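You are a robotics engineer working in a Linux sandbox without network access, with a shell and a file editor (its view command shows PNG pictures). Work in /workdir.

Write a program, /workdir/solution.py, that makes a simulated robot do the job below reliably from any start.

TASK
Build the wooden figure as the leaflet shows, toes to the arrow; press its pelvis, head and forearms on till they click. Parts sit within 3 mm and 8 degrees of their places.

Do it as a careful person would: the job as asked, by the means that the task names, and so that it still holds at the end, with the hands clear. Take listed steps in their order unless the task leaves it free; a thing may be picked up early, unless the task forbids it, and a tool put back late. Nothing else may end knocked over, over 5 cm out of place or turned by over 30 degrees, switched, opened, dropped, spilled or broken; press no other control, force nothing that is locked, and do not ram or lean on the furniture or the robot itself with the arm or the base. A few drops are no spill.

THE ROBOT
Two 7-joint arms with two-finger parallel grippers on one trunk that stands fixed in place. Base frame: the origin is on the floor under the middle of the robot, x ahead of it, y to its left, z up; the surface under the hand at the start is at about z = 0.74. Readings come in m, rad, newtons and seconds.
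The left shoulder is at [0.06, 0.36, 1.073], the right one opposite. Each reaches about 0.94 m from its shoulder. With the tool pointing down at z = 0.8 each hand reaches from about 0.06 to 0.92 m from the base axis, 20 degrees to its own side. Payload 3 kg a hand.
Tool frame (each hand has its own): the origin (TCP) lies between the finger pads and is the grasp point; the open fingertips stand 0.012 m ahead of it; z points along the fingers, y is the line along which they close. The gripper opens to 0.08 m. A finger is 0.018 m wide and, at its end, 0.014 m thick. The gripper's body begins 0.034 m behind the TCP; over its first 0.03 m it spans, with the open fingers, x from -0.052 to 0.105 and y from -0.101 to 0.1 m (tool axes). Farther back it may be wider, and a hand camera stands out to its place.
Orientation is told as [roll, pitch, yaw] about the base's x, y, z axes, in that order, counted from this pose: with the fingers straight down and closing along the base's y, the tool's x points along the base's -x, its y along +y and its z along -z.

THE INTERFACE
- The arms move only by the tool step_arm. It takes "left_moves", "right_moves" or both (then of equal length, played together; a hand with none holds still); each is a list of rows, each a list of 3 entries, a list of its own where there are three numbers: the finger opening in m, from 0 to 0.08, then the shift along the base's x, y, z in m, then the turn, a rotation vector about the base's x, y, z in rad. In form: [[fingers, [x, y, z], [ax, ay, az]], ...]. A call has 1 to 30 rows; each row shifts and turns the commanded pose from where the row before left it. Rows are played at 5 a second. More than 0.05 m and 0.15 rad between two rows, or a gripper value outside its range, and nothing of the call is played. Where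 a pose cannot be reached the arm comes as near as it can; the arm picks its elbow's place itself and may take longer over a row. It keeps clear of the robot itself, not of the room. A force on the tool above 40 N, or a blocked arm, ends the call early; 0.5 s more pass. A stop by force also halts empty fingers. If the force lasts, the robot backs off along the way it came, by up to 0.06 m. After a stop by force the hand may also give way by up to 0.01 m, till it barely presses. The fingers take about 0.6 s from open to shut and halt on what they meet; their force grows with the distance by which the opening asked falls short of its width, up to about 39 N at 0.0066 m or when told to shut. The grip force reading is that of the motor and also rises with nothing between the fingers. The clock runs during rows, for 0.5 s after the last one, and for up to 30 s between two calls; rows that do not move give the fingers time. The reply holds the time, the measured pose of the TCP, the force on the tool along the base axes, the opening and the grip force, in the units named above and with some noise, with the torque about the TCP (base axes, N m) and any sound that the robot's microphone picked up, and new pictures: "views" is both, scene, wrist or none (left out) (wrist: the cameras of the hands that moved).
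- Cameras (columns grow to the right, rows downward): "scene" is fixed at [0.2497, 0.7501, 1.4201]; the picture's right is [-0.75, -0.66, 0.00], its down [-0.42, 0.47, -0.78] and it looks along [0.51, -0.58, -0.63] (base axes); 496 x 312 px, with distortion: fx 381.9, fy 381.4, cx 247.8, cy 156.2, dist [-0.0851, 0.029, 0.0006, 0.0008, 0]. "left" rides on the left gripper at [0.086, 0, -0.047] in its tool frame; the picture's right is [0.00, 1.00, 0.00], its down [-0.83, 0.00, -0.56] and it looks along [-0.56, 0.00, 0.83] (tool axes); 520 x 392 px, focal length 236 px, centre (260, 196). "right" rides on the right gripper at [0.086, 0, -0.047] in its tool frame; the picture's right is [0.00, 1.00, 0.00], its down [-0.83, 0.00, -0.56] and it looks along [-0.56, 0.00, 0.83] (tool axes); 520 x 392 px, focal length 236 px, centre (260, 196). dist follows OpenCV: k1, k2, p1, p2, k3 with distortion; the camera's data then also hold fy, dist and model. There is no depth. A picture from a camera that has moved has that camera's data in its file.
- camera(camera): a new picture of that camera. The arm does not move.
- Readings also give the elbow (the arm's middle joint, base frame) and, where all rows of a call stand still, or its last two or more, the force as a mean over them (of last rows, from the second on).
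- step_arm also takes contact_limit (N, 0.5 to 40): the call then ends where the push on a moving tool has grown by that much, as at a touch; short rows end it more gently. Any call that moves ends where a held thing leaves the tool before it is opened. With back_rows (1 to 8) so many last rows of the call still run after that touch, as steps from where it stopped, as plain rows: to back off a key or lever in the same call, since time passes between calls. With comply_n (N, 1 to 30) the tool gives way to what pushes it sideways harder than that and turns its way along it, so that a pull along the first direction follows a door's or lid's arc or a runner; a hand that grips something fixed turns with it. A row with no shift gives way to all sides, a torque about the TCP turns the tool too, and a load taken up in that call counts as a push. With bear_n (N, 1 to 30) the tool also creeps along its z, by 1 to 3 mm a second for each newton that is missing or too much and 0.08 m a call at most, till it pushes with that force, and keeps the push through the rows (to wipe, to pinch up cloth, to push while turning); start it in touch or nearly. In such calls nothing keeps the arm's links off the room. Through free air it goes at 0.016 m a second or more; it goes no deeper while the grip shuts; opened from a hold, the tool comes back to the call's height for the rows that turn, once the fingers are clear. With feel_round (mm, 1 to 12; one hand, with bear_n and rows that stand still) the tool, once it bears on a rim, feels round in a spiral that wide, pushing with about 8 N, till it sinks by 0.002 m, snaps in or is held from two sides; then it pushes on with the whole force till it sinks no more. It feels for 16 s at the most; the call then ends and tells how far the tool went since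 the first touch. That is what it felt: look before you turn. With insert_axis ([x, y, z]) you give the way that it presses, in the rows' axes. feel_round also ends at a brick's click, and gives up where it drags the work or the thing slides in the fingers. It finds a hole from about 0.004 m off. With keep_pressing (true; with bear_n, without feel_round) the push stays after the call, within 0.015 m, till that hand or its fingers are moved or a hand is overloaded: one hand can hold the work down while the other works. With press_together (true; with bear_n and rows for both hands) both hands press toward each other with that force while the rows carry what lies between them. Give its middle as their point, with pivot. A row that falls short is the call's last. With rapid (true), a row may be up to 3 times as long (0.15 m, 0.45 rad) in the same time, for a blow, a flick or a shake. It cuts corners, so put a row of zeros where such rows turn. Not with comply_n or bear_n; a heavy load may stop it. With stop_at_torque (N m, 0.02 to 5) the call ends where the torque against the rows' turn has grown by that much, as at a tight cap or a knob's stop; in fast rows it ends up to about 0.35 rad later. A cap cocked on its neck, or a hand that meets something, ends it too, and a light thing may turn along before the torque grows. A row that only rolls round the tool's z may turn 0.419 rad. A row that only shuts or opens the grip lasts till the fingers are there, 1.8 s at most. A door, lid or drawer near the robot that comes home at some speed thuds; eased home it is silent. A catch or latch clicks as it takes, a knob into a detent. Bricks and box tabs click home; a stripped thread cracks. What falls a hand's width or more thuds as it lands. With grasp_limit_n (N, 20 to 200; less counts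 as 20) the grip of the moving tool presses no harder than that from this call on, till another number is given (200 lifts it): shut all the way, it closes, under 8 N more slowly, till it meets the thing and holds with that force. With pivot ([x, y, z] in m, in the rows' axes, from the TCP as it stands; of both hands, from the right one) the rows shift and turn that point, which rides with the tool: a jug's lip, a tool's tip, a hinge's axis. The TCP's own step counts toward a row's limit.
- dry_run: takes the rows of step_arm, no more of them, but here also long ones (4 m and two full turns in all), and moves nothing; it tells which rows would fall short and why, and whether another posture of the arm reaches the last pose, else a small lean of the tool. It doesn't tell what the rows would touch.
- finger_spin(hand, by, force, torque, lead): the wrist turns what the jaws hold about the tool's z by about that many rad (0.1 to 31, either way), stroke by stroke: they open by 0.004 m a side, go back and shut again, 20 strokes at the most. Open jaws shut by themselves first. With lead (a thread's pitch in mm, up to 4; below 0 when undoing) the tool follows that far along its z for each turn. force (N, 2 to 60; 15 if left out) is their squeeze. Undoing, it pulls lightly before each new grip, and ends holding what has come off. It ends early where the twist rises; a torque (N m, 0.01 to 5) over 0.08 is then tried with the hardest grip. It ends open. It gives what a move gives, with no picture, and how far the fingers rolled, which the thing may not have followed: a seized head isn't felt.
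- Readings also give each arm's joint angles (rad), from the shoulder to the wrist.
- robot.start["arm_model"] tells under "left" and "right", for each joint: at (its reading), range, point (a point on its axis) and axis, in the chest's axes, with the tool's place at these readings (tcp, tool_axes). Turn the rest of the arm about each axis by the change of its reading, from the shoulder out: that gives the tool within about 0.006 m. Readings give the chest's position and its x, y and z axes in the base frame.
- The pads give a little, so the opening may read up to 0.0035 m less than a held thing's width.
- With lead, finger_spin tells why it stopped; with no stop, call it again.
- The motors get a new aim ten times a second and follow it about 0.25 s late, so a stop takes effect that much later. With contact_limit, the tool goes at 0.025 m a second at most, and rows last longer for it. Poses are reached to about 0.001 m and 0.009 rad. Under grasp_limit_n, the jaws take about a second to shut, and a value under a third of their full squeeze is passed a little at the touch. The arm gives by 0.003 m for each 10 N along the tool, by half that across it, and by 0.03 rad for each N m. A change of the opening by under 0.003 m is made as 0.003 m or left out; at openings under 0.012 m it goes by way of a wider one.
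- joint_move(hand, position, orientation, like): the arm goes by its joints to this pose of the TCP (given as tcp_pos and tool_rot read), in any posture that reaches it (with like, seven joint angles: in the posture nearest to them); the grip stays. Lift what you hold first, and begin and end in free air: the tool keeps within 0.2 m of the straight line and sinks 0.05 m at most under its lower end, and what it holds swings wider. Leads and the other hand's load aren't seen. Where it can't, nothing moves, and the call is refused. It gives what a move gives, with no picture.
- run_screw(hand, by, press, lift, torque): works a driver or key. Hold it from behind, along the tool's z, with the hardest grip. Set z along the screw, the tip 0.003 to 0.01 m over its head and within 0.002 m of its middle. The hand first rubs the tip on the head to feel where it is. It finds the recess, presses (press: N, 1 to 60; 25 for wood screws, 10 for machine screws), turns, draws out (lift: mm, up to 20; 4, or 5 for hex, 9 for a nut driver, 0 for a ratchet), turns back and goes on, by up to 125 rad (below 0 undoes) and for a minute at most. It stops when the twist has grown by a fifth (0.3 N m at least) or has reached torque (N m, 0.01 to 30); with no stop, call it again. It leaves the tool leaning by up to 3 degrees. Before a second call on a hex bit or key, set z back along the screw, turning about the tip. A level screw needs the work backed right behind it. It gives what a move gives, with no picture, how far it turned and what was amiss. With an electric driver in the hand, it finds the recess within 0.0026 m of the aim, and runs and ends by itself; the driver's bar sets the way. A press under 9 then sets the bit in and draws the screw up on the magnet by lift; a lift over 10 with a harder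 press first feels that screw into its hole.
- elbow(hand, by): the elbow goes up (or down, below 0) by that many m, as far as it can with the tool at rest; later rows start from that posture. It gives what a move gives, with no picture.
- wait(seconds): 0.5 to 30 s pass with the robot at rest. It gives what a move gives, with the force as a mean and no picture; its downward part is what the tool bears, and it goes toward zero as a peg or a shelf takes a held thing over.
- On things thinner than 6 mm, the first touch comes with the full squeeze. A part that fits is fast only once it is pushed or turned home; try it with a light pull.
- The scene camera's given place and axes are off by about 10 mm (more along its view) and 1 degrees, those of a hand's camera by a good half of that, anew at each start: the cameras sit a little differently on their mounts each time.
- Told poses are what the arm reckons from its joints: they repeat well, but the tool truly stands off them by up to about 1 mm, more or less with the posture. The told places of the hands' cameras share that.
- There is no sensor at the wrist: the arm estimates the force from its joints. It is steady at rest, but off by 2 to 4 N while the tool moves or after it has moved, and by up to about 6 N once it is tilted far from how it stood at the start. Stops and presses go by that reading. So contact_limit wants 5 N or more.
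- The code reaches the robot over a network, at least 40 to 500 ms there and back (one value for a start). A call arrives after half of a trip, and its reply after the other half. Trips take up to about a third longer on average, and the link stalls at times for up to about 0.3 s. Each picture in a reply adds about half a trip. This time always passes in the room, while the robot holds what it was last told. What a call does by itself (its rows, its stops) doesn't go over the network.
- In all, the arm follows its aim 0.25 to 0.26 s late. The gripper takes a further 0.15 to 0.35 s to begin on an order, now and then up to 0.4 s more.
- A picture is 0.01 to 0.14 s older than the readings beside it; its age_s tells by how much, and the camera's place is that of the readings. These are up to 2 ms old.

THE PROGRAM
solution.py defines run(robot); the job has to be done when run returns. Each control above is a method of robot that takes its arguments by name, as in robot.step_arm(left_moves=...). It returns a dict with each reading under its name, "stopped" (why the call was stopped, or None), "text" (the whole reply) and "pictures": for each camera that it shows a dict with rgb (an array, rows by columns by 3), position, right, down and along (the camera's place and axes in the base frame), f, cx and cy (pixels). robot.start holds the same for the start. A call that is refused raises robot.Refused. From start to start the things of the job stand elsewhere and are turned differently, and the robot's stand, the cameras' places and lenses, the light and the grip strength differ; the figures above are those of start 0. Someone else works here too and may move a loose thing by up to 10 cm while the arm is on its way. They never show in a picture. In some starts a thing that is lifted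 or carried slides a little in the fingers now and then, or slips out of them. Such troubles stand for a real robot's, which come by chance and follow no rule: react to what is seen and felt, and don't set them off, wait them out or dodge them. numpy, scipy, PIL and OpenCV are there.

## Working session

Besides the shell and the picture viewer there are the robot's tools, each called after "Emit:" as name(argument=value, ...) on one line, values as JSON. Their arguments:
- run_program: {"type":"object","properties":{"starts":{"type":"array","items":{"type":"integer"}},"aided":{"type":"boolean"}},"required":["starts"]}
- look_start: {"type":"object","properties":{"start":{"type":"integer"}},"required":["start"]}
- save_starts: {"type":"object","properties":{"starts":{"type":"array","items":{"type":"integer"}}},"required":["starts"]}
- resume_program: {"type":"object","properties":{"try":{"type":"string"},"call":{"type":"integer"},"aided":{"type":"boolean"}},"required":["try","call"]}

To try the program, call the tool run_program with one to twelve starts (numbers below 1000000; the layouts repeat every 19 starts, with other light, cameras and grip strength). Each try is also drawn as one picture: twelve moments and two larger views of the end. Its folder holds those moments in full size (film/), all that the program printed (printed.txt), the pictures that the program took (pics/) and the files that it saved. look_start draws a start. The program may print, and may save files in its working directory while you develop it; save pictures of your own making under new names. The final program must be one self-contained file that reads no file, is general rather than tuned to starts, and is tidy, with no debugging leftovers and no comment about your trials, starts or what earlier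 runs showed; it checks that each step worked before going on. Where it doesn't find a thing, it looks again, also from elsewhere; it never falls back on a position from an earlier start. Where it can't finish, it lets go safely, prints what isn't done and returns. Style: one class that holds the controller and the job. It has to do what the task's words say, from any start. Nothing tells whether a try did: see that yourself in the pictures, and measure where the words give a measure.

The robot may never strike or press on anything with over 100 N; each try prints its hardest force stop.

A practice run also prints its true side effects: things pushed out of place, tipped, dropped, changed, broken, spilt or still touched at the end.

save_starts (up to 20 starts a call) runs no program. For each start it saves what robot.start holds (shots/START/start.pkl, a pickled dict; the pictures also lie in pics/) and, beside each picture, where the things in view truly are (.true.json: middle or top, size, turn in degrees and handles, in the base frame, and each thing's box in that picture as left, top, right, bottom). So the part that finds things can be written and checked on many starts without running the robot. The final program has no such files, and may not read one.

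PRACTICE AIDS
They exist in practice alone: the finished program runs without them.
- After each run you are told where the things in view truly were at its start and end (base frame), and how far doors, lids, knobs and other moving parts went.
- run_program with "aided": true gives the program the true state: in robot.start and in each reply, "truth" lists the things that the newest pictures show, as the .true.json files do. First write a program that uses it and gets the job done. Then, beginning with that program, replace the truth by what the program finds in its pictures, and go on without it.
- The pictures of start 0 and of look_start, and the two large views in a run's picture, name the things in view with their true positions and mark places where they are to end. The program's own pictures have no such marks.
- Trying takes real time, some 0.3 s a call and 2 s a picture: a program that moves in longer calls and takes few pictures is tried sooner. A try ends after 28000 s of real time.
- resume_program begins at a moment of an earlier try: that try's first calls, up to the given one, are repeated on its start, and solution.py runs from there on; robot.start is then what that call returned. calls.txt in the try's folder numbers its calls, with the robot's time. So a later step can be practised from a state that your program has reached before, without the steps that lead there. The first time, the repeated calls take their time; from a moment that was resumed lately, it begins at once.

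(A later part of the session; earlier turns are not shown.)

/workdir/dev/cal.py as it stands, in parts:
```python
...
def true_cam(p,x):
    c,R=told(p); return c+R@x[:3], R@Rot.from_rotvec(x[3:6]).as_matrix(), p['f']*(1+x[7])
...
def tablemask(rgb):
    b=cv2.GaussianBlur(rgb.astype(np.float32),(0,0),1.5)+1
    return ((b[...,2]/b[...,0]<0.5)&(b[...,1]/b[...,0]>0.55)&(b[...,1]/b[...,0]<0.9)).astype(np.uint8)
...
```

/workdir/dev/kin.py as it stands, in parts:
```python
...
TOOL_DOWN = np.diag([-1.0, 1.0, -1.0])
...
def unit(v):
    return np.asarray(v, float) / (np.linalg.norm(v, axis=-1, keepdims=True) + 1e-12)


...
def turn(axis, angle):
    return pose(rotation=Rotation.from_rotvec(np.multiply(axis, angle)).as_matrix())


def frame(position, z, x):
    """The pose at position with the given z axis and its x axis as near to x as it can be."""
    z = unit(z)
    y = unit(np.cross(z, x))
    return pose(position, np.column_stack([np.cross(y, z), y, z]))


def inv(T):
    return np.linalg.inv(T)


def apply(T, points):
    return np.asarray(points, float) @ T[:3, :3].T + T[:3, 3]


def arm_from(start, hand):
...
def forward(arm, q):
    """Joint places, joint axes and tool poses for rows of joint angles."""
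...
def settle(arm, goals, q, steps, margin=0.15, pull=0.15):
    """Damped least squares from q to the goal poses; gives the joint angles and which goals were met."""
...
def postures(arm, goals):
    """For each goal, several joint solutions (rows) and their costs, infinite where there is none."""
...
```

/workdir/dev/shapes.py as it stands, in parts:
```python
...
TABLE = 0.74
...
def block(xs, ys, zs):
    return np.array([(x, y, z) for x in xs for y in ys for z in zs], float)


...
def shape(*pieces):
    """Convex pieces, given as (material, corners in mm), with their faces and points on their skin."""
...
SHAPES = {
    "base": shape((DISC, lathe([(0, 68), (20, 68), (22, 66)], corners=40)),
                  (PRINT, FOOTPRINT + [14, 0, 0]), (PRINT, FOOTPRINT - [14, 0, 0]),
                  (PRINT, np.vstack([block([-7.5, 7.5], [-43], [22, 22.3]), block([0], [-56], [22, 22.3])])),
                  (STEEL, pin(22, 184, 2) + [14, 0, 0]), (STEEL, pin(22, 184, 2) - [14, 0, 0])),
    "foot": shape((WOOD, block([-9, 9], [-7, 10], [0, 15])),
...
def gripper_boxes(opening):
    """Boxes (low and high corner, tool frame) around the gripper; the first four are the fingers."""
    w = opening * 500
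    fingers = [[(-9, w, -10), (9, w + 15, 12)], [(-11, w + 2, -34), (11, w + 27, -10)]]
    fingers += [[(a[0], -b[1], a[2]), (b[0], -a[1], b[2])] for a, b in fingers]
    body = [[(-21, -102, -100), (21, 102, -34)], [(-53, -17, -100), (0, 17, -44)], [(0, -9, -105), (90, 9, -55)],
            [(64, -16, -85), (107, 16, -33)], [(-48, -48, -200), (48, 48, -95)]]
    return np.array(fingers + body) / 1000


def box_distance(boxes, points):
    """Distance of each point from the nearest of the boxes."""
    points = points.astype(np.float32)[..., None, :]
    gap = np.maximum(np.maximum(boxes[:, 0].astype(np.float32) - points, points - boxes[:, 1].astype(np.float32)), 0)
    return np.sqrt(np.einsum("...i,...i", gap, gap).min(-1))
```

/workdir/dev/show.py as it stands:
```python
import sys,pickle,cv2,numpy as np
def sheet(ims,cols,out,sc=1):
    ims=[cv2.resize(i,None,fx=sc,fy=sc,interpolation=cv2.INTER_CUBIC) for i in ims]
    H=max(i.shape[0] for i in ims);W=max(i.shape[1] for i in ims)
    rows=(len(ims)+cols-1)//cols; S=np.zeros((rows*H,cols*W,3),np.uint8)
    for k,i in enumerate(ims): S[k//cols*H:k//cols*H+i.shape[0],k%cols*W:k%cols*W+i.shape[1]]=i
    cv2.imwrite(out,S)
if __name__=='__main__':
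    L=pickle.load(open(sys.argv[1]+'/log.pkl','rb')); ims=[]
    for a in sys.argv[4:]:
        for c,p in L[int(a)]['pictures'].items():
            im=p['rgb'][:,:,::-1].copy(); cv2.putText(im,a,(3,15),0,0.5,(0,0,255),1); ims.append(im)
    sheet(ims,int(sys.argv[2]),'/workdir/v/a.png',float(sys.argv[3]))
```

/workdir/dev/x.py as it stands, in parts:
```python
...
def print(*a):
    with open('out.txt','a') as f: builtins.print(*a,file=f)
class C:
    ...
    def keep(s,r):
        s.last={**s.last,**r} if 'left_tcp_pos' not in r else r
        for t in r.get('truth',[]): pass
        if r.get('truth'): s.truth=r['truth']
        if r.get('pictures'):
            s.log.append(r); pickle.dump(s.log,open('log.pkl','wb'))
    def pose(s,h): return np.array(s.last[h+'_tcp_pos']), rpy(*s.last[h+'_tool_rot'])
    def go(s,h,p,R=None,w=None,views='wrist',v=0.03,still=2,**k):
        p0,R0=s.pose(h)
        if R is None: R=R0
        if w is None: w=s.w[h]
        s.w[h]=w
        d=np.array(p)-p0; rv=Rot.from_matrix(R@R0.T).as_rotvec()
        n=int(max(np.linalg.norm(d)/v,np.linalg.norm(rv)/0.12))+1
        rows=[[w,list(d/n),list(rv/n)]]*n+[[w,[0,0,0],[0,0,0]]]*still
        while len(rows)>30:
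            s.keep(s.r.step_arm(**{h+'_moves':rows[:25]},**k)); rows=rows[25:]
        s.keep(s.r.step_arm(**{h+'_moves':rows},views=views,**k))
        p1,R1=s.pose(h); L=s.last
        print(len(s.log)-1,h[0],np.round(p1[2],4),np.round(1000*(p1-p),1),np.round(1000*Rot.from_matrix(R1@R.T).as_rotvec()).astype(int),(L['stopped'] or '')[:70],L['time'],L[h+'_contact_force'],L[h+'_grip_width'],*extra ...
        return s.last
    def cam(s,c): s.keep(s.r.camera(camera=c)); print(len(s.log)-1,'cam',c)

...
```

View /workdir/v/a.png

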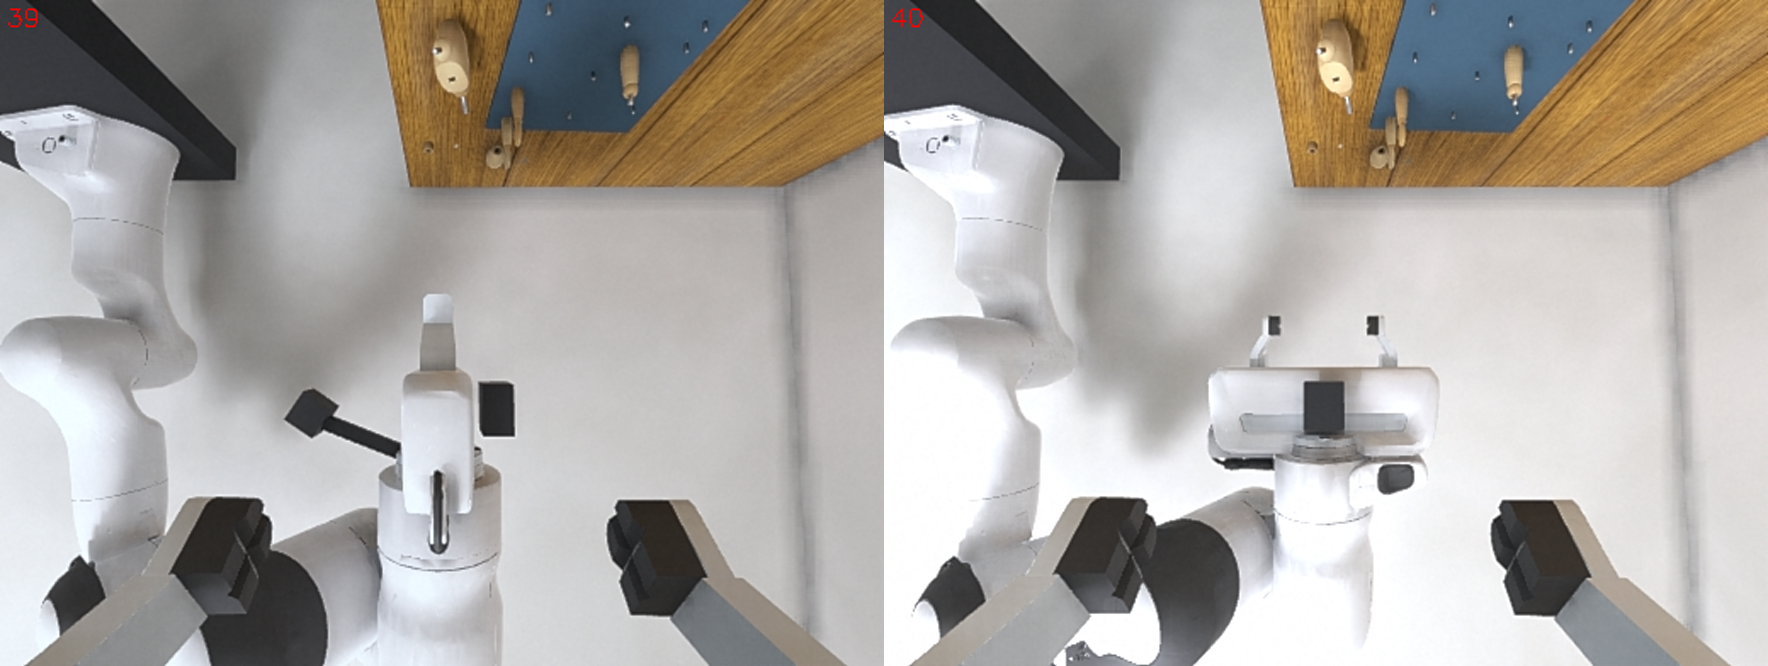

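```bash
cd /workdir; python3 - <<'E'
s=open('dev/shapes.py').read()
s=s.replace("""[(64, -16, -85), (107, 16, -33)], [(-48, -48, -200), (48, 48, -95)]]""","""[(64, -16, -70), (107, 16, -33)], [(-48, -48, -200), (48, 48, -95)], [(-25, -102, -145), (25, 102, -95)]]""")
open('dev/shapes.py','w').write(s)
E
cat > dev/motion.py <<'E'
from shapes import *
from scipy.spatial import cKDTree
import itertools

HANDS = {"left": 1, "right": -1}
OPEN = 0.08
MOUNT = frame([0.086, 0, -0.047], [-0.56, 0, 0.83], Y)


class Stuck(Exception):
    """A step could not be done as planned."""


def euler(R):
    """Roll, pitch and yaw of a tool orientation, as the robot tells them."""
    R = R @ TOOL_DOWN
    roll = np.arctan2(R[2, 1], R[2, 2])
    R = R @ turn(X, -roll)[:3, :3]
    return [roll, np.arctan2(-R[2, 0], R[2, 2]), np.arctan2(-R[0, 1], R[1, 1])]


def shifted(T, by):
    return pose(T[:3, 3] + by, T[:3, :3])


def gap(A, B):
    """The shift and the turn, in base axes, that lead from pose A to pose B."""
    return B[:3, 3] - A[:3, 3], Rotation.from_matrix(B[:3, :3] @ A[:3, :3].T).as_rotvec()


def aimed(eye, at, heading):
    """The tool pose that puts its camera at eye, looking at a point, with the fingers toward heading."""
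    along = unit(np.subtract(at, eye))
    return frame(eye, along, np.cross(heading, along)) @ inv(MOUNT)


def arm_balls(arm, q):
    """Centres and radii of balls around the forearm, the wrist and (the last five) the gripper."""
    points, axes, tool = forward(arm, q)
    elbow, wrist = points[:, 3], points[:, 4]
    balls = [(elbow + share * (wrist - elbow), 0.07) for share in (0, 0.3, 0.55, 0.8)]
    balls += [(wrist + side * 0.055 * axes[:, 5], 0.06) for side in (1, -1)]
    local = [((0, 0, -0.2), 0.055), ((0, 0, -0.25), 0.05), ((0, 0, -0.01), 0.035), ((0, 0, -0.09), 0.06),
             ((0, 0.07, -0.08), 0.055), ((0, -0.07, -0.08), 0.055), ((0.08, 0, -0.055), 0.035)]
    balls += [(tool[:, :3, 3] + tool[:, :3, :3] @ centre, radius) for centre, radius in local]
    return np.stack([centre for centre, _ in balls], 1), np.array([radius for _, radius in balls]), tool


class Motion:
    def __init__(self, robot):
        self.robot = robot
        self.state = dict(robot.start)
        self.arms = {hand: arm_from(robot.start, hand) for hand in HANDS}
        self.opening = {hand: OPEN for hand in HANDS}
        self.held = {hand: None for hand in HANDS}
        self.parts = []
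        sheet = block(np.arange(0.3, 1.0, 0.02), np.arange(-0.6, 0.7, 0.02), [0.93])
        sheet[(sheet[:, 0] > 0.75) & (sheet[:, 1] > -0.05), 2] = 0.99
        self.fixtures = sheet
        self.walls = [(-X, -1.03), (Y, -0.6)]

    # ---- moving ----

    def call(self, control, **arguments):
        reply = getattr(self.robot, control)(**arguments)
        self.state.update(reply)
        return reply

    def tool(self, hand):
        rotation = Rotation.from_euler("xyz", self.state[hand + "_tool_rot"]).as_matrix()
        return pose(self.state[hand + "_tcp_pos"], rotation @ TOOL_DOWN)

    def joints(self, hand):
        return np.array(self.state[hand + "_joint angles"])

    def rows(self, hand, goal, step):
        shift, twist = gap(self.tool(hand), goal)
        count = min(int(max(np.linalg.norm(shift) / step, np.linalg.norm(twist) / 0.08)) + 1, 29)
        return [[self.opening[hand], list(shift / count), list(twist / count)]] * count

    def slide(self, hand, goal, step=0.015, **options):
        """Move the tool along a straight line."""
        rows = self.rows(hand, goal, step) + [[self.opening[hand], [0, 0, 0], [0, 0, 0]]]
        return self.call("step_arm", **{hand + "_moves": rows}, **options)

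    def fingers(self, hand, opening, rows=2, **options):
        self.opening[hand] = opening
        return self.call("step_arm", **{hand + "_moves": [[opening, [0, 0, 0], [0, 0, 0]]] * rows}, **options)

    def obstacles(self, *ignored):
        carried = [part for part in self.held.values() if part]
        return np.vstack([self.fixtures] + [apply(part.T, SHAPES[part.kind].skin) for part in self.parts
                                            if part.T is not None and not any(part is p for p in carried + list(ignored))])

    def wall_distance(self, points):
        return np.min([points @ normal - offset for normal, offset in self.walls], 0)

    def gripper_room(self, tools, opening, points, fingers=True):
        """How far the gripper stays from the points, the table and the walls at each tool pose, up to 3 cm."""
        boxes = gripper_boxes(opening)[0 if fingers else 4:]
        corners = np.vstack([block(*box.T) for box in boxes])
        low, high = corners.min(0) - 0.03, corners.max(0) + 0.03
        middle = tools[:, :3, 3] - 0.08 * tools[:, :3, 2]
        points = points[((points > middle.min(0) - 0.19) & (points < middle.max(0) + 0.19)).all(1)]
        room = []
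        for T in tools:
            local, placed = (points - T[:3, 3]) @ T[:3, :3], apply(T, corners)
            local = local[((local > low) & (local < high)).all(1)]
            room.append(min(box_distance(boxes, local).min(initial=0.03), placed[:, 2].min() - TABLE + 0.002,
                            self.wall_distance(placed).min() - 0.01))
        return np.array(room)

    def arm_room(self, hand, q, tree):
        """How far the arm behind the gripper stays from obstacles, walls and the other arm in each posture."""
        centres, radii, _ = arm_balls(self.arms[hand], q)
        other = next(h for h in HANDS if h != hand)
        other_centres = arm_balls(self.arms[other], self.joints(other)[None])[0]
        apart = np.linalg.norm(centres[:, :, None] - other_centres, axis=-1) - radii[:, None] - radii
        centres, radii = centres[:, :-5], radii[:-5]
        near = np.minimum(tree.query(centres, distance_upper_bound=0.12)[0], self.wall_distance(centres))
        near = np.minimum(near, centres[..., 2] - TABLE)
        return np.minimum((near - radii).min(1), apart.min((1, 2)))

    def room(self, hand, q, points, tree):
        """How far the whole arm, with what it holds, stays from everything in each posture."""
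        tools = forward(self.arms[hand], q)[2]
        room = np.minimum(self.arm_room(hand, q, tree), self.gripper_room(tools, self.state[hand + "_grip_width"], points))
        part = self.held[hand]
        if part:
            skin = apply(part.grip, SHAPES[part.kind].skin[::3]) @ tools[:, :3, :3].transpose(0, 2, 1) + tools[:, None, :3, 3]
            near = np.minimum(tree.query(skin, distance_upper_bound=0.03)[0], skin[..., 2] - TABLE)
            room = np.minimum(room, near.min(1))
        return room

    def reach(self, hand, chains, tree):
        """For each chain of nearby tool poses, the best posture at its first pose and its cost (infinite: none)."""
        arm, chains = self.arms[hand], np.array(chains)
        q, cost = postures(arm, chains[:, 0])
        cost = cost + 0.05 * abs(q - self.joints(hand)).max(2)
        which = np.nonzero(np.isfinite(cost))
        if len(which[0]):
            following = q[which]
            fine = self.arm_room(hand, following, tree) > 0.012
            for k in range(1, chains.shape[1]):
                before = following
                following, met = settle(arm, chains[which[0], k], before, 7, margin=0.08, pull=0.0)
                fine &= met & (abs(following - before).max(1) < 0.6) & (self.arm_room(hand, following, tree) > 0.005)
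            cost[which] = np.where(fine, cost[which], np.inf)
        best = cost.argmin(1)
        return q[np.arange(len(q)), best], cost.min(1)

    def waypoints(self, hand, start, goal):
        """The start, the goal, and raised or withdrawn postures to go by."""
        arm, seeds, vias = self.arms[hand], [], []
        for q, T in zip((start, goal), forward(arm, np.array([start, goal]))[2]):
            inward = unit((arm["points"][0] - T[:3, 3]) * [1, 1, 0])
            for back, rise, draw in ((0.05, 0.02, 0), (0, 0.08, 0), (0.03, 0.16, 0.03), (0.08, 0.05, 0.1), (0, 0.27, 0.12)):
                vias.append(shifted(T, rise * Z + draw * inward - back * T[:3, 2]))
                seeds.append(q)
        q, met = settle(arm, np.array(vias), np.array(seeds), 12, margin=0.1, pull=0.0)
        hubs = [[0.0, bend, 0.0, 2.1, 0.0, 1.3, np.clip(end[6], -3, 1.5)] for end in (start, goal) for bend in (-0.3,)]
        return np.vstack([start, goal, q[met], hubs])

    def travel(self, hand, goal, posture=None):
        """Go to a tool pose in free air by the joints, round whatever is in the way."""
        arm, points = self.arms[hand], self.obstacles()
        tree = cKDTree(points)
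        if posture is None:
            (posture,), (cost,) = self.reach(hand, [[goal]], tree)
            if not np.isfinite(cost):
                raise Stuck("a pose is out of reach")
        nodes = self.waypoints(hand, self.joints(hand), posture)
        tools, rooms = forward(arm, nodes)[2], self.room(hand, nodes, points, tree)
        tools[1] = goal
        verdicts = {}

        def passable(a, b):
            if (a, b) not in verdicts:
                count = int(np.clip(np.linalg.norm((nodes[b] - nodes[a]) * [40, 40, 30, 30, 18, 18, 8]), 4, 60))
                q = np.linspace(nodes[a], nodes[b], count)
                track = forward(arm, q)[2][:, :3, 3]
                swing = np.linalg.norm(track - np.linspace(track[0], track[-1], count), axis=1).max()
                verdicts[a, b] = swing < 0.19 and track[:, 2].min() > track[[0, -1], 2].min() - 0.04
                if verdicts[a, b]:
                    steps = np.arange(count)
                    need = np.minimum(0.8 * rooms[a] + 0.002 * (steps - 1), 0.8 * rooms[b] + 0.002 * (steps[::-1] - 1))
                    need = np.clip(need, min(0.003, rooms[0] - 0.001), 0.02)
                    verdicts[a, b] = all((self.room(hand, q[k::3], points, tree) >= need[k::3]).all() for k in range(3))
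            return verdicts[a, b]

        vias = [k for k in range(2, len(nodes)) if rooms[k] > 0.012]
        paths = [path + (1,) for count in range(4) for path in itertools.permutations(vias, count)]
        length = abs(nodes[:, None] - nodes).max(2) + 0.7
        here = 0
        while here != 1:
            onward = sorted((path for path in paths if here not in path),
                            key=lambda path: sum(length[leg] for leg in zip((here,) + path, path)))
            path = next((path for path in onward if all(passable(*leg) for leg in zip((here,) + path, path))), None)
            if path is None:
                raise Stuck("there is no free way")
            try:
                reply = self.call("joint_move", hand=hand, position=list(tools[path[0], :3, 3]),
                                  orientation=euler(tools[path[0], :3, :3]), like=list(nodes[path[0]]))
            except self.robot.Refused:
                verdicts[here, path[0]] = False
                continue
            if reply["stopped"]:
                raise Stuck("the arm was stopped on its way: " + reply["stopped"])
            here = path[0]

    def park(self, hand):
        goal = frame([0.36, 0.42 * HANDS[hand], 1.14], -Z, -X)
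        if np.linalg.norm(gap(self.tool(hand), goal)[0]) > 0.02:
            self.travel(hand, goal)
E
cat > dev/collect.py <<'E'
from motion import *
import pickle, cv2, time
from x import print
SURVEY = [((0.38, 0.40, 1.07), (0.55, 0.36), (1, 0)), ((0.36, 0.12, 1.07), (0.50, 0.12), (1, 0.3)),
          ((0.58, 0.04, 1.12), (0.60, 0.28), (0.4, 1)), ((0.58, 0.12, 1.13), (0.74, 0.06), (1, -0.4)),
          ((0.76, 0.16, 1.15), (0.80, 0.16), (1, -0.6)), ((0.74, 0.38, 1.15), (0.72, 0.34), (1, 0)),
          ((0.56, 0.46, 1.10), (0.62, 0.24), (0.2, -1)), ((0.60, 0.26, 1.13), (0.50, 0.26), (1, 0.2))]
NAMES={'figure base':'base','figure foot':'foot','figure shin':'shin','knee ball':'knee','figure thigh':'thigh','waist ball':'waist','figure chest':'chest','figure neck':'neck','upper arm':'upper arm','figure pelvis':'pelvis','figure head':'head'}
def pack(reply):
    r=dict(reply); r['pictures']={c:{**p,'rgb':cv2.imencode('.png',p['rgb'])[1]} for c,p in reply['pictures'].items()}; return r
def unpack(r):
    r=dict(r); r['pictures']={c:{**p,'rgb':cv2.imdecode(p['rgb'],1)} for c,p in r['pictures'].items()}; return r
def run(robot):
    m=Motion(robot); log=[pack(robot.start)]; truth={}
    rng=np.random.default_rng(int(robot.start['pictures']['left']['rgb'].sum()))
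    def shot(hand,w=OPEN):
        r=m.fingers(hand,w,1,views='wrist'); log.append(pack(r))
        for t in r['truth']: truth[t['name'],tuple(t['centre'])]=t
    for hand,side in HANDS.items():
        m.park([h for h in HANDS if h!=hand][0])
        for eye,at,hd in SURVEY:
            t=time.time()
            try: m.travel(hand,aimed(np.multiply(eye,[1,side,1]),[at[0],at[1]*side,TABLE],[hd[0],hd[1]*side,0]))
            except Stuck as e: print(hand,eye,e); continue
            shot(hand); print(hand,eye,round(time.time()-t,2))
    P=[block(np.arange(0.72,1.0,0.02),np.arange(0.02,0.7,0.02),np.arange(0.76,1.0,0.03)),block(np.arange(0.3,1.0,0.015),np.arange(-0.55,-0.1,0.015),[0.822])]
    for t in truth.values():
        c=np.array(t['centre']); r=max(t['size'][:2])/2 if not t['tilt'] else max(t['size'])/2
        P.append(block(np.linspace(c[0]-r,c[0]+r,int(r/0.005)+2),np.linspace(c[1]-r,c[1]+r,int(r/0.005)+2),[t['foot_top_z'][1]] if 'base' not in t['name'] else [0.762]))
        if 'base' in t['name']: P.append(block(c[0]+np.array([-.015,0,.015]),c[1]+np.array([-.015,0,.015]),np.arange(0.76,0.93,0.01)))
    m.fixtures=np.vstack(P); tree=cKDTree(m.fixtures)
    things=list(truth.values())
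    for hand,side in (('right',-1),('left',1)):
        m.park([h for h in HANDS if h!=hand][0]); n=0
        cand=[t for t in things if t['centre'][1]*side>-0.12]
        for k in range(600):
            if n>=(18 if side<0 else 13): break
            t=cand[rng.integers(len(cand))]; c=np.array(t['centre'])
            if rng.random()<0.12: c=np.array([t['centre'] for t in things if 'base' in t['name']][0])+[0,0,rng.uniform(-0.06,0.09)]
            tilt=rng.uniform(0,1.25); az=rng.uniform(0,2*np.pi); d=np.array([np.sin(tilt)*np.cos(az),np.sin(tilt)*np.sin(az),np.cos(tilt)])
            hd=az+np.pi+rng.normal(0,0.6)
            T=aimed(c+d*rng.uniform(0.095,0.2),c+rng.normal(0,0.012,3),[np.cos(hd),np.sin(hd),0.3])
            if T[2,2]>-0.6 or T[0,3]<0.3 or m.gripper_room(T[None],OPEN,m.fixtures)[0]<0.012: continue
            try: m.travel(hand,T)
            except Stuck as e: print(hand,e); continue
            shot(hand,OPEN if rng.random()<0.5 else rng.uniform(0.03,0.06)); n+=1
    pickle.dump(log,open('data.pkl','wb'))
E
cat > solution.py <<'E'
import sys; sys.path.insert(0,'/workdir/dev')
from collect import run
E
```

```text
(no output)
```

Emit:
run_program(starts=[38], aided=true)

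```text
start 38: the program ran to its end; ended at 234 s after 118 calls; force stops 1, the hardest at 40 N; side effects: none; picture: runs/009_start38/film.png
truly, at the start (base frame, m): figure base middle [0.881, 0.034, 0.832], turned -132.0 degrees; figure foot middle [0.578, 0.256, 0.747], turned -45.0 degrees; figure shin middle [0.674, 0.22, 0.769], turned -12.0 degrees; knee ball middle [0.665, 0.416, 0.747], turned -174.0 degrees; figure thigh middle [0.743, 0.311, 0.777], turned -125.0 degrees; figure foot middle [0.611, 0.089, 0.747], turned -109.0 degrees; figure shin middle [0.706, 0.111, 0.769], turned 148.0 degrees; knee ball middle [0.621, 0.188, 0.747], turned 153.0 degrees; figure thigh middle [0.677, 0.172, 0.769], turned 14.0 degrees; waist ball middle [0.818, 0.184, 0.748], turned -92.0 degrees; figure chest middle [0.565, -0.15, 0.77], turned 105.0 degrees; figure neck middle [0.532, -0.368, 0.746], turned 135.0 degrees; upper arm middle [0.715, 0.067, 0.77], turned 77.0 degrees; upper arm middle [0.754, -0.165, 0.778], turned 93.0 degrees; figure pelvis middle [0.556, -0.045, 0.75], turned 45.0 degrees; figure head middle [0.639, -0.383, 0.753], turned -5.0 degrees
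truly, at the end (base frame, m): figure base middle [0.881, 0.034, 0.832], turned -132.0 degrees; figure foot middle [0.578, 0.256, 0.747], turned -45.0 degrees; figure shin middle [0.674, 0.22, 0.769], turned -12.0 degrees; knee ball middle [0.665, 0.416, 0.747], turned -174.0 degrees; figure thigh middle [0.743, 0.311, 0.777], turned -125.0 degrees; figure foot middle [0.611, 0.089, 0.747], turned -109.0 degrees; figure shin middle [0.706, 0.111, 0.769], turned 148.0 degrees; knee ball middle [0.621, 0.188, 0.747], turned 153.0 degrees; figure thigh middle [0.677, 0.172, 0.769], turned 14.0 degrees; waist ball middle [0.818, 0.184, 0.748], turned -92.0 degrees; figure chest middle [0.565, -0.15, 0.77], turned 105.0 degrees; figure neck middle [0.532, -0.368, 0.746], turned 135.0 degrees; upper arm middle [0.715, 0.067, 0.77], turned 77.0 degrees; upper arm middle [0.754, -0.165, 0.778], turned 93.0 degrees; figure pelvis middle [0.556, -0.045, 0.75], turned 45.0 degrees; figure head middle [0.639, -0.383, 0.753], turned -5.0 degrees
```

```bash
cd /workdir; d=$(ls -d runs/* | tail -1); cat $d/out.txt | cut -c1-200 | uniq -c; cat > dev/sh2.py <<'E'
from show import *
from collect import unpack
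L=pickle.load(open(sys.argv[1]+'/data.pkl','rb')); ims=[]
for a in eval(sys.argv[4]):
    for c,p in unpack(L[a])['pictures'].items():
        im=p['rgb'][:,:,::-1].copy(); cv2.putText(im,str(a),(3,25),0,0.9,(0,0,255),2); ims.append(im)
sheet(ims,int(sys.argv[2]),'/workdir/v/a.png',float(sys.argv[3]))
E
python3 dev/sh2.py $d 8 0.48 'range(1,len(L))'
```

```text
      1 left (0.38, 0.4, 1.07) 0.74
      1 left (0.36, 0.12, 1.07) 0.85
      1 left (0.58, 0.04, 1.12) 1.1
      1 left (0.58, 0.12, 1.13) 1.05
      1 left (0.76, 0.16, 1.15) a pose is out of reach
      1 left (0.74, 0.38, 1.15) a pose is out of reach
      1 left (0.56, 0.46, 1.1) 0.96
      1 left (0.6, 0.26, 1.13) 1.14
      1 right (0.38, 0.4, 1.07) 0.85
      1 right (0.36, 0.12, 1.07) 0.83
      1 right (0.58, 0.04, 1.12) 0.99
      1 right (0.58, 0.12, 1.13) 1.07
      1 right (0.76, 0.16, 1.15) a pose is out of reach
      1 right (0.74, 0.38, 1.15) a pose is out of reach
      1 right (0.56, 0.46, 1.1) 1.16
      1 right (0.6, 0.26, 1.13) 1.14
      1 right the arm was stopped on its way: stopped (right hand): the force on the tool passed its limit at 40 N (the readings are from after the stop); the commanded pose is now the measured one
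      3 right a pose is out of reach
      1 left a pose is out of reach
```

View /workdir/v/a.png

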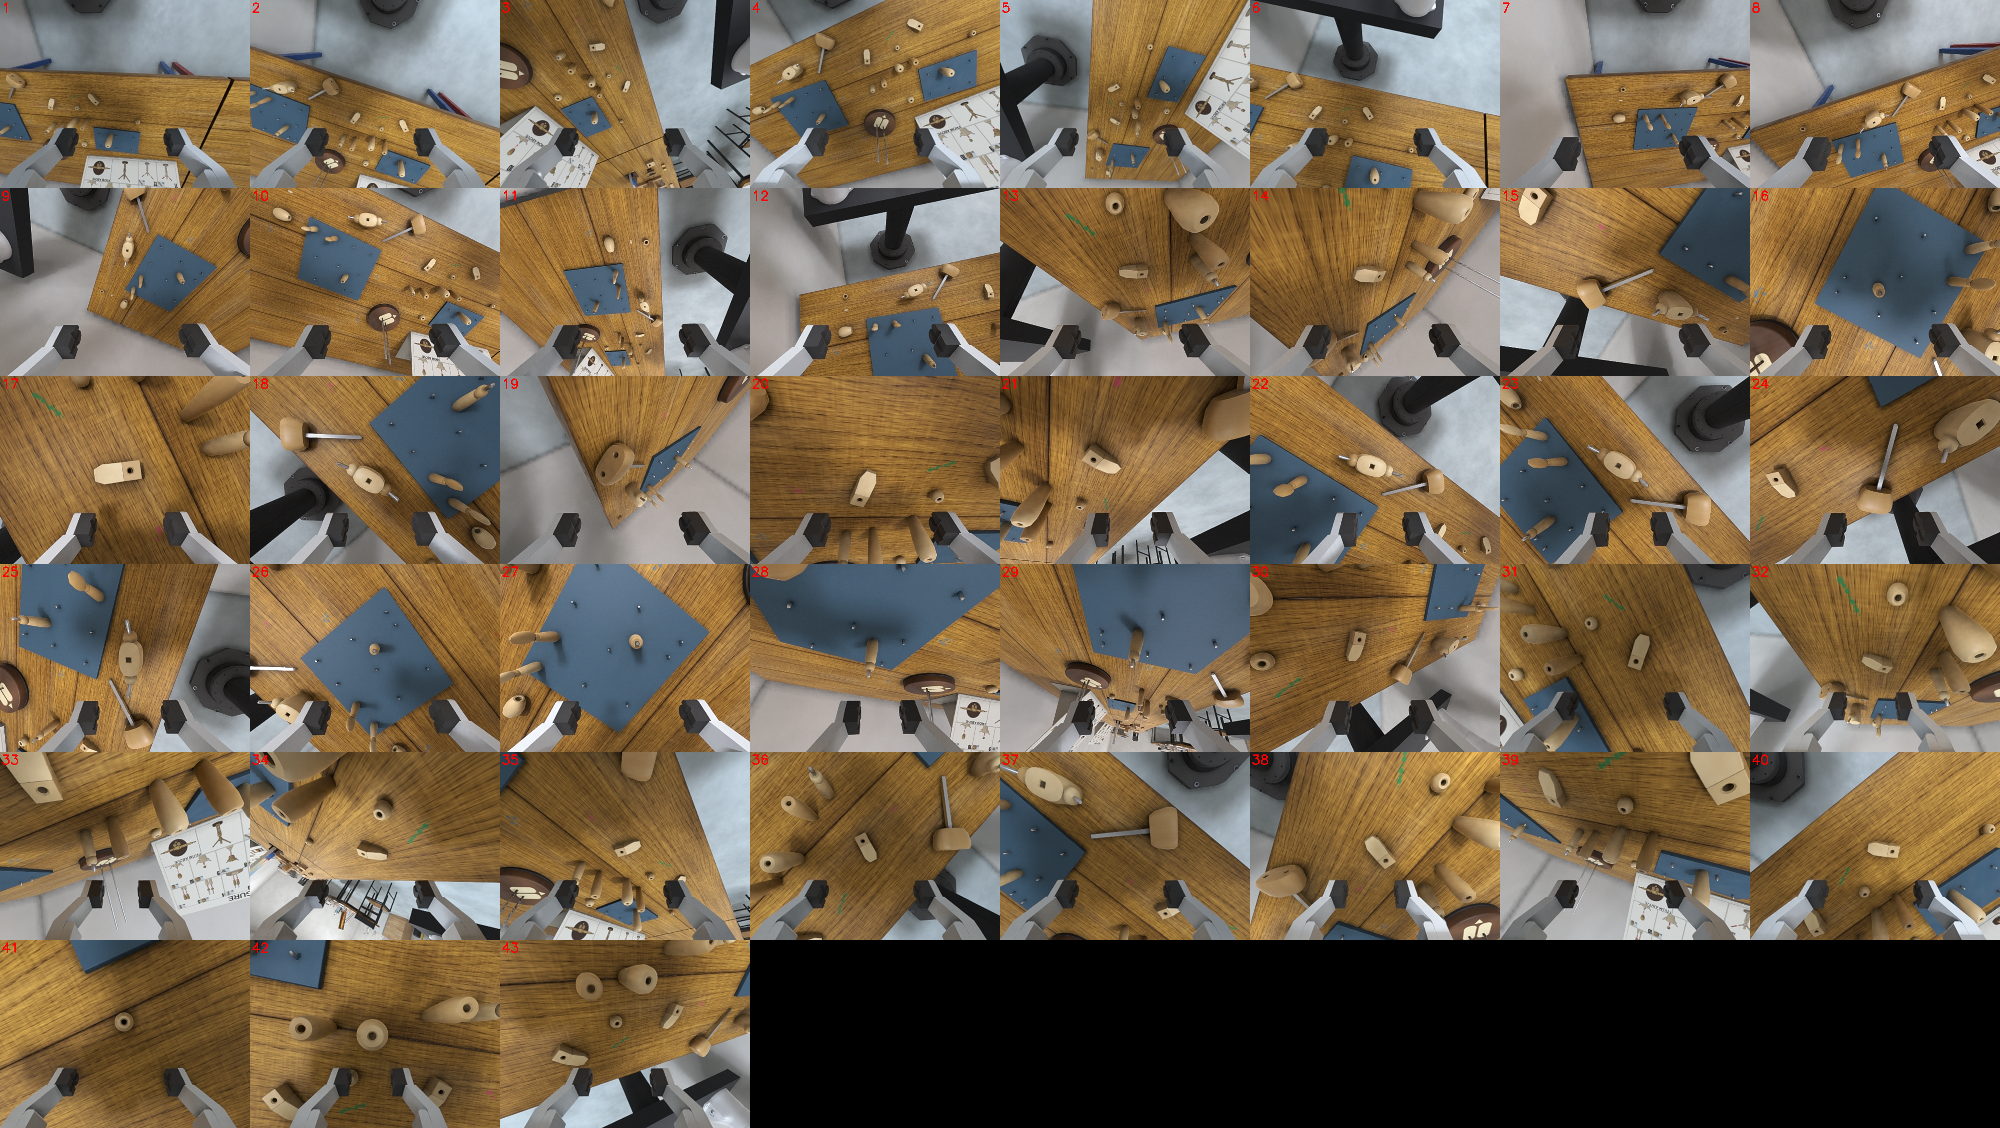

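```bash
cd /workdir; d=runs/009_start38; grep -n -i -B2 -A2 'stop\|force' $d/calls.txt | head; ls $d $d/film; python3 - <<'E'
import sys; sys.path.insert(0,'dev')
from collect import *
import builtins
np.set_printoptions(precision=3,suppress=True,linewidth=200)
L=pickle.load(open('runs/009_start38/data.pkl','rb'))
arm=arm_from(L[0],'right')
for i,r in enumerate(L):
    if 12<=i<=30:
        c,rad,T=arm_balls(arm,np.array([r['right_joint angles']])); builtins.print(i,r['time'],r['right_tcp_pos'],r['right_joint angles'],(c[0,:,1]-rad).min().round(3))
E
```

```text
runs/009_start38:
calls.txt
data.pkl
film
film.png
out.txt
pics
printed.txt
solution.py

runs/009_start38/film:
00_0s.png
01_21s.png
02_33s.png
03_57s.png
04_78s.png
05_90s.png
06_109s.png
07_123s.png
08_147s.png
09_176s.png
10_199s.png
11_234s.png
12 45.5 [0.6208, -0.2695, 1.0345] [0.082, 0.686, -0.002, 1.171, 0.202, 2.101, 0.325] -0.421
13 53.6 [0.6013, 0.1408, 0.8571] [0.677, 1.058, 0.248, 0.956, -0.464, 1.41, -3.391] -0.217
14 58.1 [0.5613, 0.1009, 0.8239] [0.799, 0.688, 0.023, 1.803, -1.225, 0.658, -2.951] -0.239
15 61.3 [0.5783, -0.0385, 0.8683] [0.501, 0.449, 0.066, 2.025, -0.194, 0.635, -2.894] -0.324
16 67.0 [0.7447, -0.14, 0.863] [0.482, 0.789, -0.089, 1.475, -0.578, 0.955, -1.253] -0.306
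17 74.4 [0.6007, 0.0476, 0.7803] [0.199, 0.866, 0.314, 1.918, -0.812, -0.159, -3.103] -0.348
18 78.9 [0.5617, -0.1722, 0.8772] [-0.661, 0.442, 0.84, 2.485, -0.642, -0.01, -3.248] -0.495
19 85.0 [0.4847, 0.0102, 0.8225] [0.766, 0.503, 0.112, 2.124, -1.251, 0.867, -2.716] -0.268
20 92.2 [0.5998, 0.0997, 0.8065] [0.668, 0.834, 0.026, 1.518, 0.112, 0.787, 0.48] -0.249
21 97.0 [0.5812, 0.0822, 0.8242] [0.588, 0.721, 0.113, 1.688, 0.021, 0.705, -1.33] -0.273
22 102.1 [0.6005, -0.1408, 0.8866] [0.342, 0.609, 0.019, 1.634, 0.073, 1.379, -0.307] -0.345
23 110.0 [0.5733, -0.104, 0.8748] [0.527, 0.565, 0.016, 1.752, -0.274, 1.265, -0.119] -0.309
24 114.3 [0.5537, -0.0262, 0.8423] [0.637, 0.478, -0.01, 2.058, -0.417, 0.613, -1.655] -0.301
25 119.2 [0.5378, -0.1277, 0.8638] [0.534, 0.29, -0.01, 2.309, -0.956, 0.602, -0.4] -0.345
26 125.8 [0.7325, -0.1987, 0.8969] [0.389, 0.548, -0.182, 1.857, 0.771, 0.518, 1.902] -0.355
27 128.9 [0.7756, -0.2096, 0.8571] [0.099, 0.993, 0.051, 1.063, 0.284, 1.319, 1.021] -0.395
28 134.2 [0.7, -0.1614, 0.8582] [0.421, 0.562, -0.148, 2.044, -0.325, 0.105, 0.318] -0.344
29 140.3 [0.7465, -0.1886, 0.8674] [0.058, 0.651, 0.178, 1.766, 0.421, 0.51, -1.791] -0.401
30 146.9 [0.5952, 0.1228, 0.8502] [0.866, 1.136, 0.003, 0.845, -0.485, 1.569, -2.183] -0.185
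```

View /workdir/runs/009_start38/film.png

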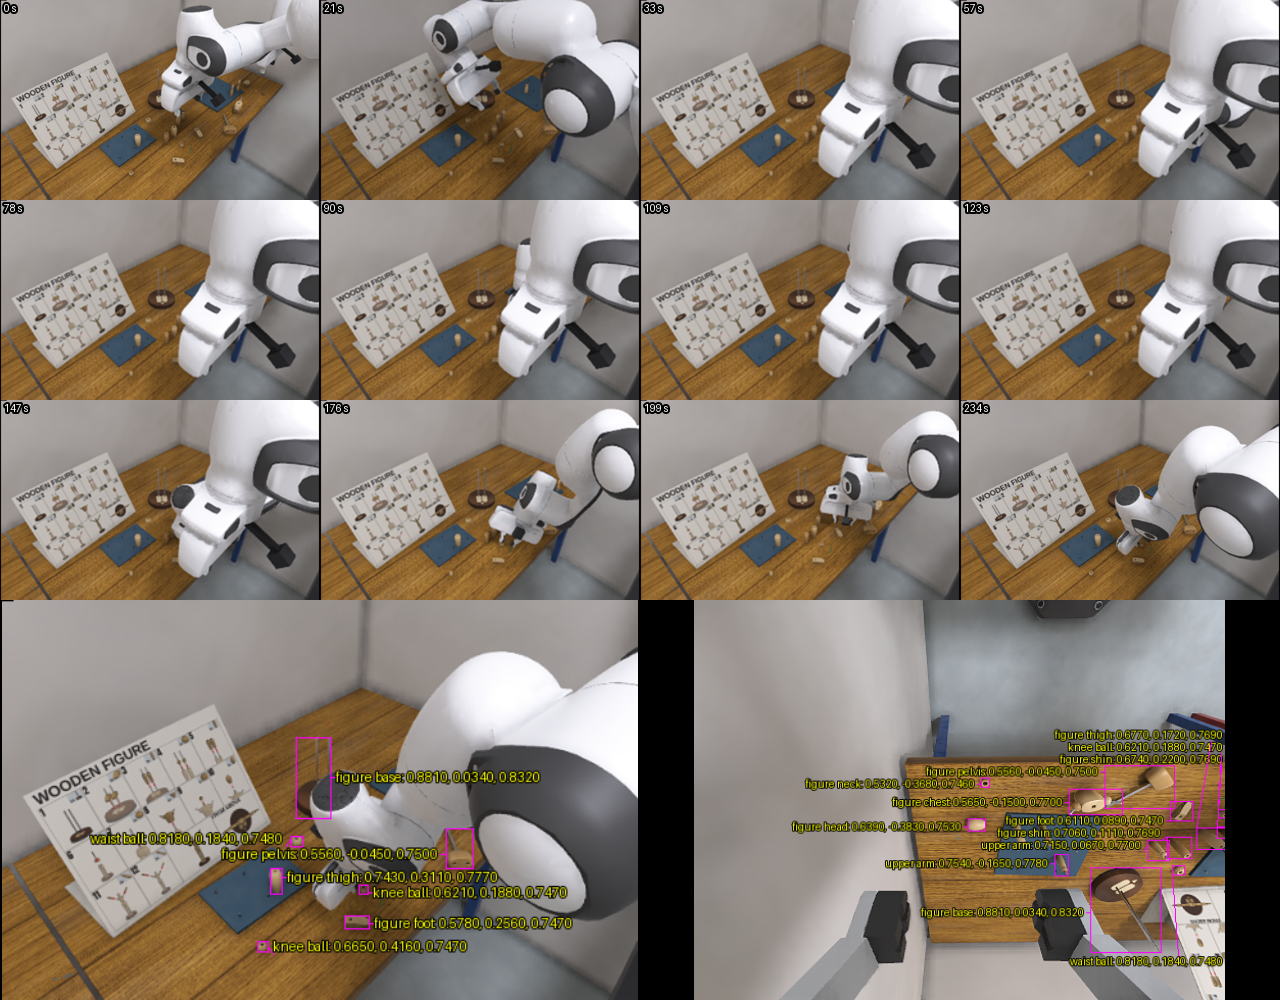

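```bash
cd /workdir; sed -n 28,85p runs/009_start38/calls.txt | tr '\n' ';' | sed 's/joint_move/J/g;s/step_arm/S/g'; echo; cat > dev/t2.py <<'E'
from cal import *
from show import sheet
g=np.stack(np.broadcast_arrays(np.arange(0.2,1.35,0.004)[:,None],np.arange(-0.85,0.85,0.004)[None,:],0.74),-1)
ims=[]
for s in range(19):
    st=pickle.load(open(f'shots/{s}/start.pkl','rb')); out=np.zeros(g.shape,np.uint8)
    for c in ['scene','left','right']:
        p=st['pictures'][c]; cam=true_cam(p,np.zeros(8)); q=(g-cam[0])@cam[1]; n=q[...,:2]/q[...,2:]
        if c=='scene': r2=(n**2).sum(-1,keepdims=True); n=n*(1+p['dist'][0]*r2+p['dist'][1]*r2**2)
        uv=(n*p['f']+[p['cx'],p['cy']]).astype('f'); im=cv2.remap(p['rgb'],uv[...,0],uv[...,1],1); ok=(im.sum(-1)>0)&(q[...,2]>0); 
        tm=cv2.remap(tablemask(p['rgb']),uv[...,0],uv[...,1],0)>0
        ok&=tm|(out.sum(-1)==0)
        out[ok]=im[ok]
    m=cv2.morphologyEx(tablemask(out),cv2.MORPH_OPEN,np.ones((5,5)))>0
    P=g[m]; print(s,'x',np.percentile(P[:,0],[0.1,99.9]).round(2),'ymin',np.percentile(P[:,1],0.1).round(3),st['left_tcp_pos'],st['right_tcp_pos'])
    ims.append(out[::-1,::-1,::-1].copy())
sheet(ims,5,'v/a.png',0.92)
E
python3 dev/t2.py
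```

```text
28 52.8 s J;29 53.6 s S;30 55.0 s J;31 57.3 s J;32 58.1 s S;33 60.4 s J;34 61.3 s S;35 64.5 s J;36 66.2 s J;37 67.0 s S;38 68.2 s J;39 71.4 s J;40 73.1 s J;41 74.4 s S;42 75.6 s J;43 77.5 s J;44 78.9 s S;45 82.2 s J;46 83.8 s J;47 85.0 s S;48 90.3 s J;49 91.3 s J;50 92.2 s S;51 95.6 s J;52 97.0 s S;53 98.6 s J;54 100.8 s J;55 102.1 s S;56 105.3 s J;57 108.7 s J;58 110.0 s S;59 113.0 s J;60 114.3 s S;61 116.7 s J;62 117.8 s J;63 119.2 s S;64 123.3 s J;65 124.6 s J;66 125.8 s S;67 128.0 s J;68 128.9 s S;69 131.4 s J;70 132.6 s J;71 134.2 s S;72 137.9 s J;73 139.0 s J;74 140.3 s S;75 141.9 s J;76 144.3 s J;77 145.7 s J;78 146.9 s S;79 148.3 s J;80 152.0 s J;81 154.9 s J;82 155.7 s S;83 159.3 s J;84 161.1 s J;85 162.4 s S;
0 x [0.48 1.24] ymin -0.558 [0.613, 0.2928, 0.9881] [0.5417, -0.1589, 0.9972]
1 x [0.49 1.25] ymin -0.594 [0.5204, 0.1888, 1.0583] [0.6234, -0.2608, 1.0029]
2 x [0.28 1.04] ymin -0.522 [0.428, 0.3004, 0.9857] [0.5496, -0.1625, 1.0793]
3 x [0.3  1.04] ymin -0.554 [0.4923, 0.266, 1.0031] [0.524, -0.0983, 1.0638]
4 x [0.5  1.24] ymin -0.622 [0.5348, 0.1112, 1.0822] [0.4625, -0.2461, 0.9934]
5 x [0.5  1.27] ymin -0.642 [0.6425, 0.1996, 1.0741] [0.545, -0.2652, 1.0583]
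6 x [0.48 1.24] ymin -0.534 [0.4905, 0.2805, 1.049] [0.5697, -0.1651, 1.0562]
7 x [0.48 1.23] ymin -0.598 [0.6417, 0.2364, 1.0175] [0.5395, -0.1731, 1.064]
8 x [0.48 1.2 ] ymin -0.622 [0.6074, 0.175, 1.0619] [0.6044, -0.3001, 1.0479]
9 x [0.49 1.24] ymin -0.526 [0.5132, 0.2632, 1.026] [0.4939, -0.1881, 1.0462]
10 x [0.5  1.26] ymin -0.578 [0.5176, 0.2931, 1.0192] [0.5328, -0.1306, 1.0146]
11 x [0.48 1.22] ymin -0.566 [0.6203, 0.2547, 1.0861] [0.5066, -0.1401, 1.027]
12 x [0.47 1.22] ymin -0.57 [0.636, 0.2849, 1.0806] [0.4753, -0.1967, 1.0794]
13 x [0.35 1.09] ymin -0.69 [0.5119, 0.1825, 1.0519] [0.6105, -0.3068, 1.0192]
14 x [0.39 1.13] ymin -0.718 [0.6099, 0.2163, 1.0131] [0.6043, -0.2986, 0.9964]
15 x [0.49 1.24] ymin -0.702 [0.5459, 0.145, 0.9838] [0.5371, -0.2668, 1.0543]
16 x [0.54 1.32] ymin -0.686 [0.5492, 0.1254, 1.0175] [0.4766, -0.2588, 1.0338]
17 x [0.44 1.2 ] ymin -0.63 [0.4883, 0.2548, 1.0183] [0.6109, -0.2361, 1.0874]
18 x [0.44 1.18] ymin -0.538 [0.4861, 0.2495, 0.9954] [0.5028, -0.1473, 1.0179]
```

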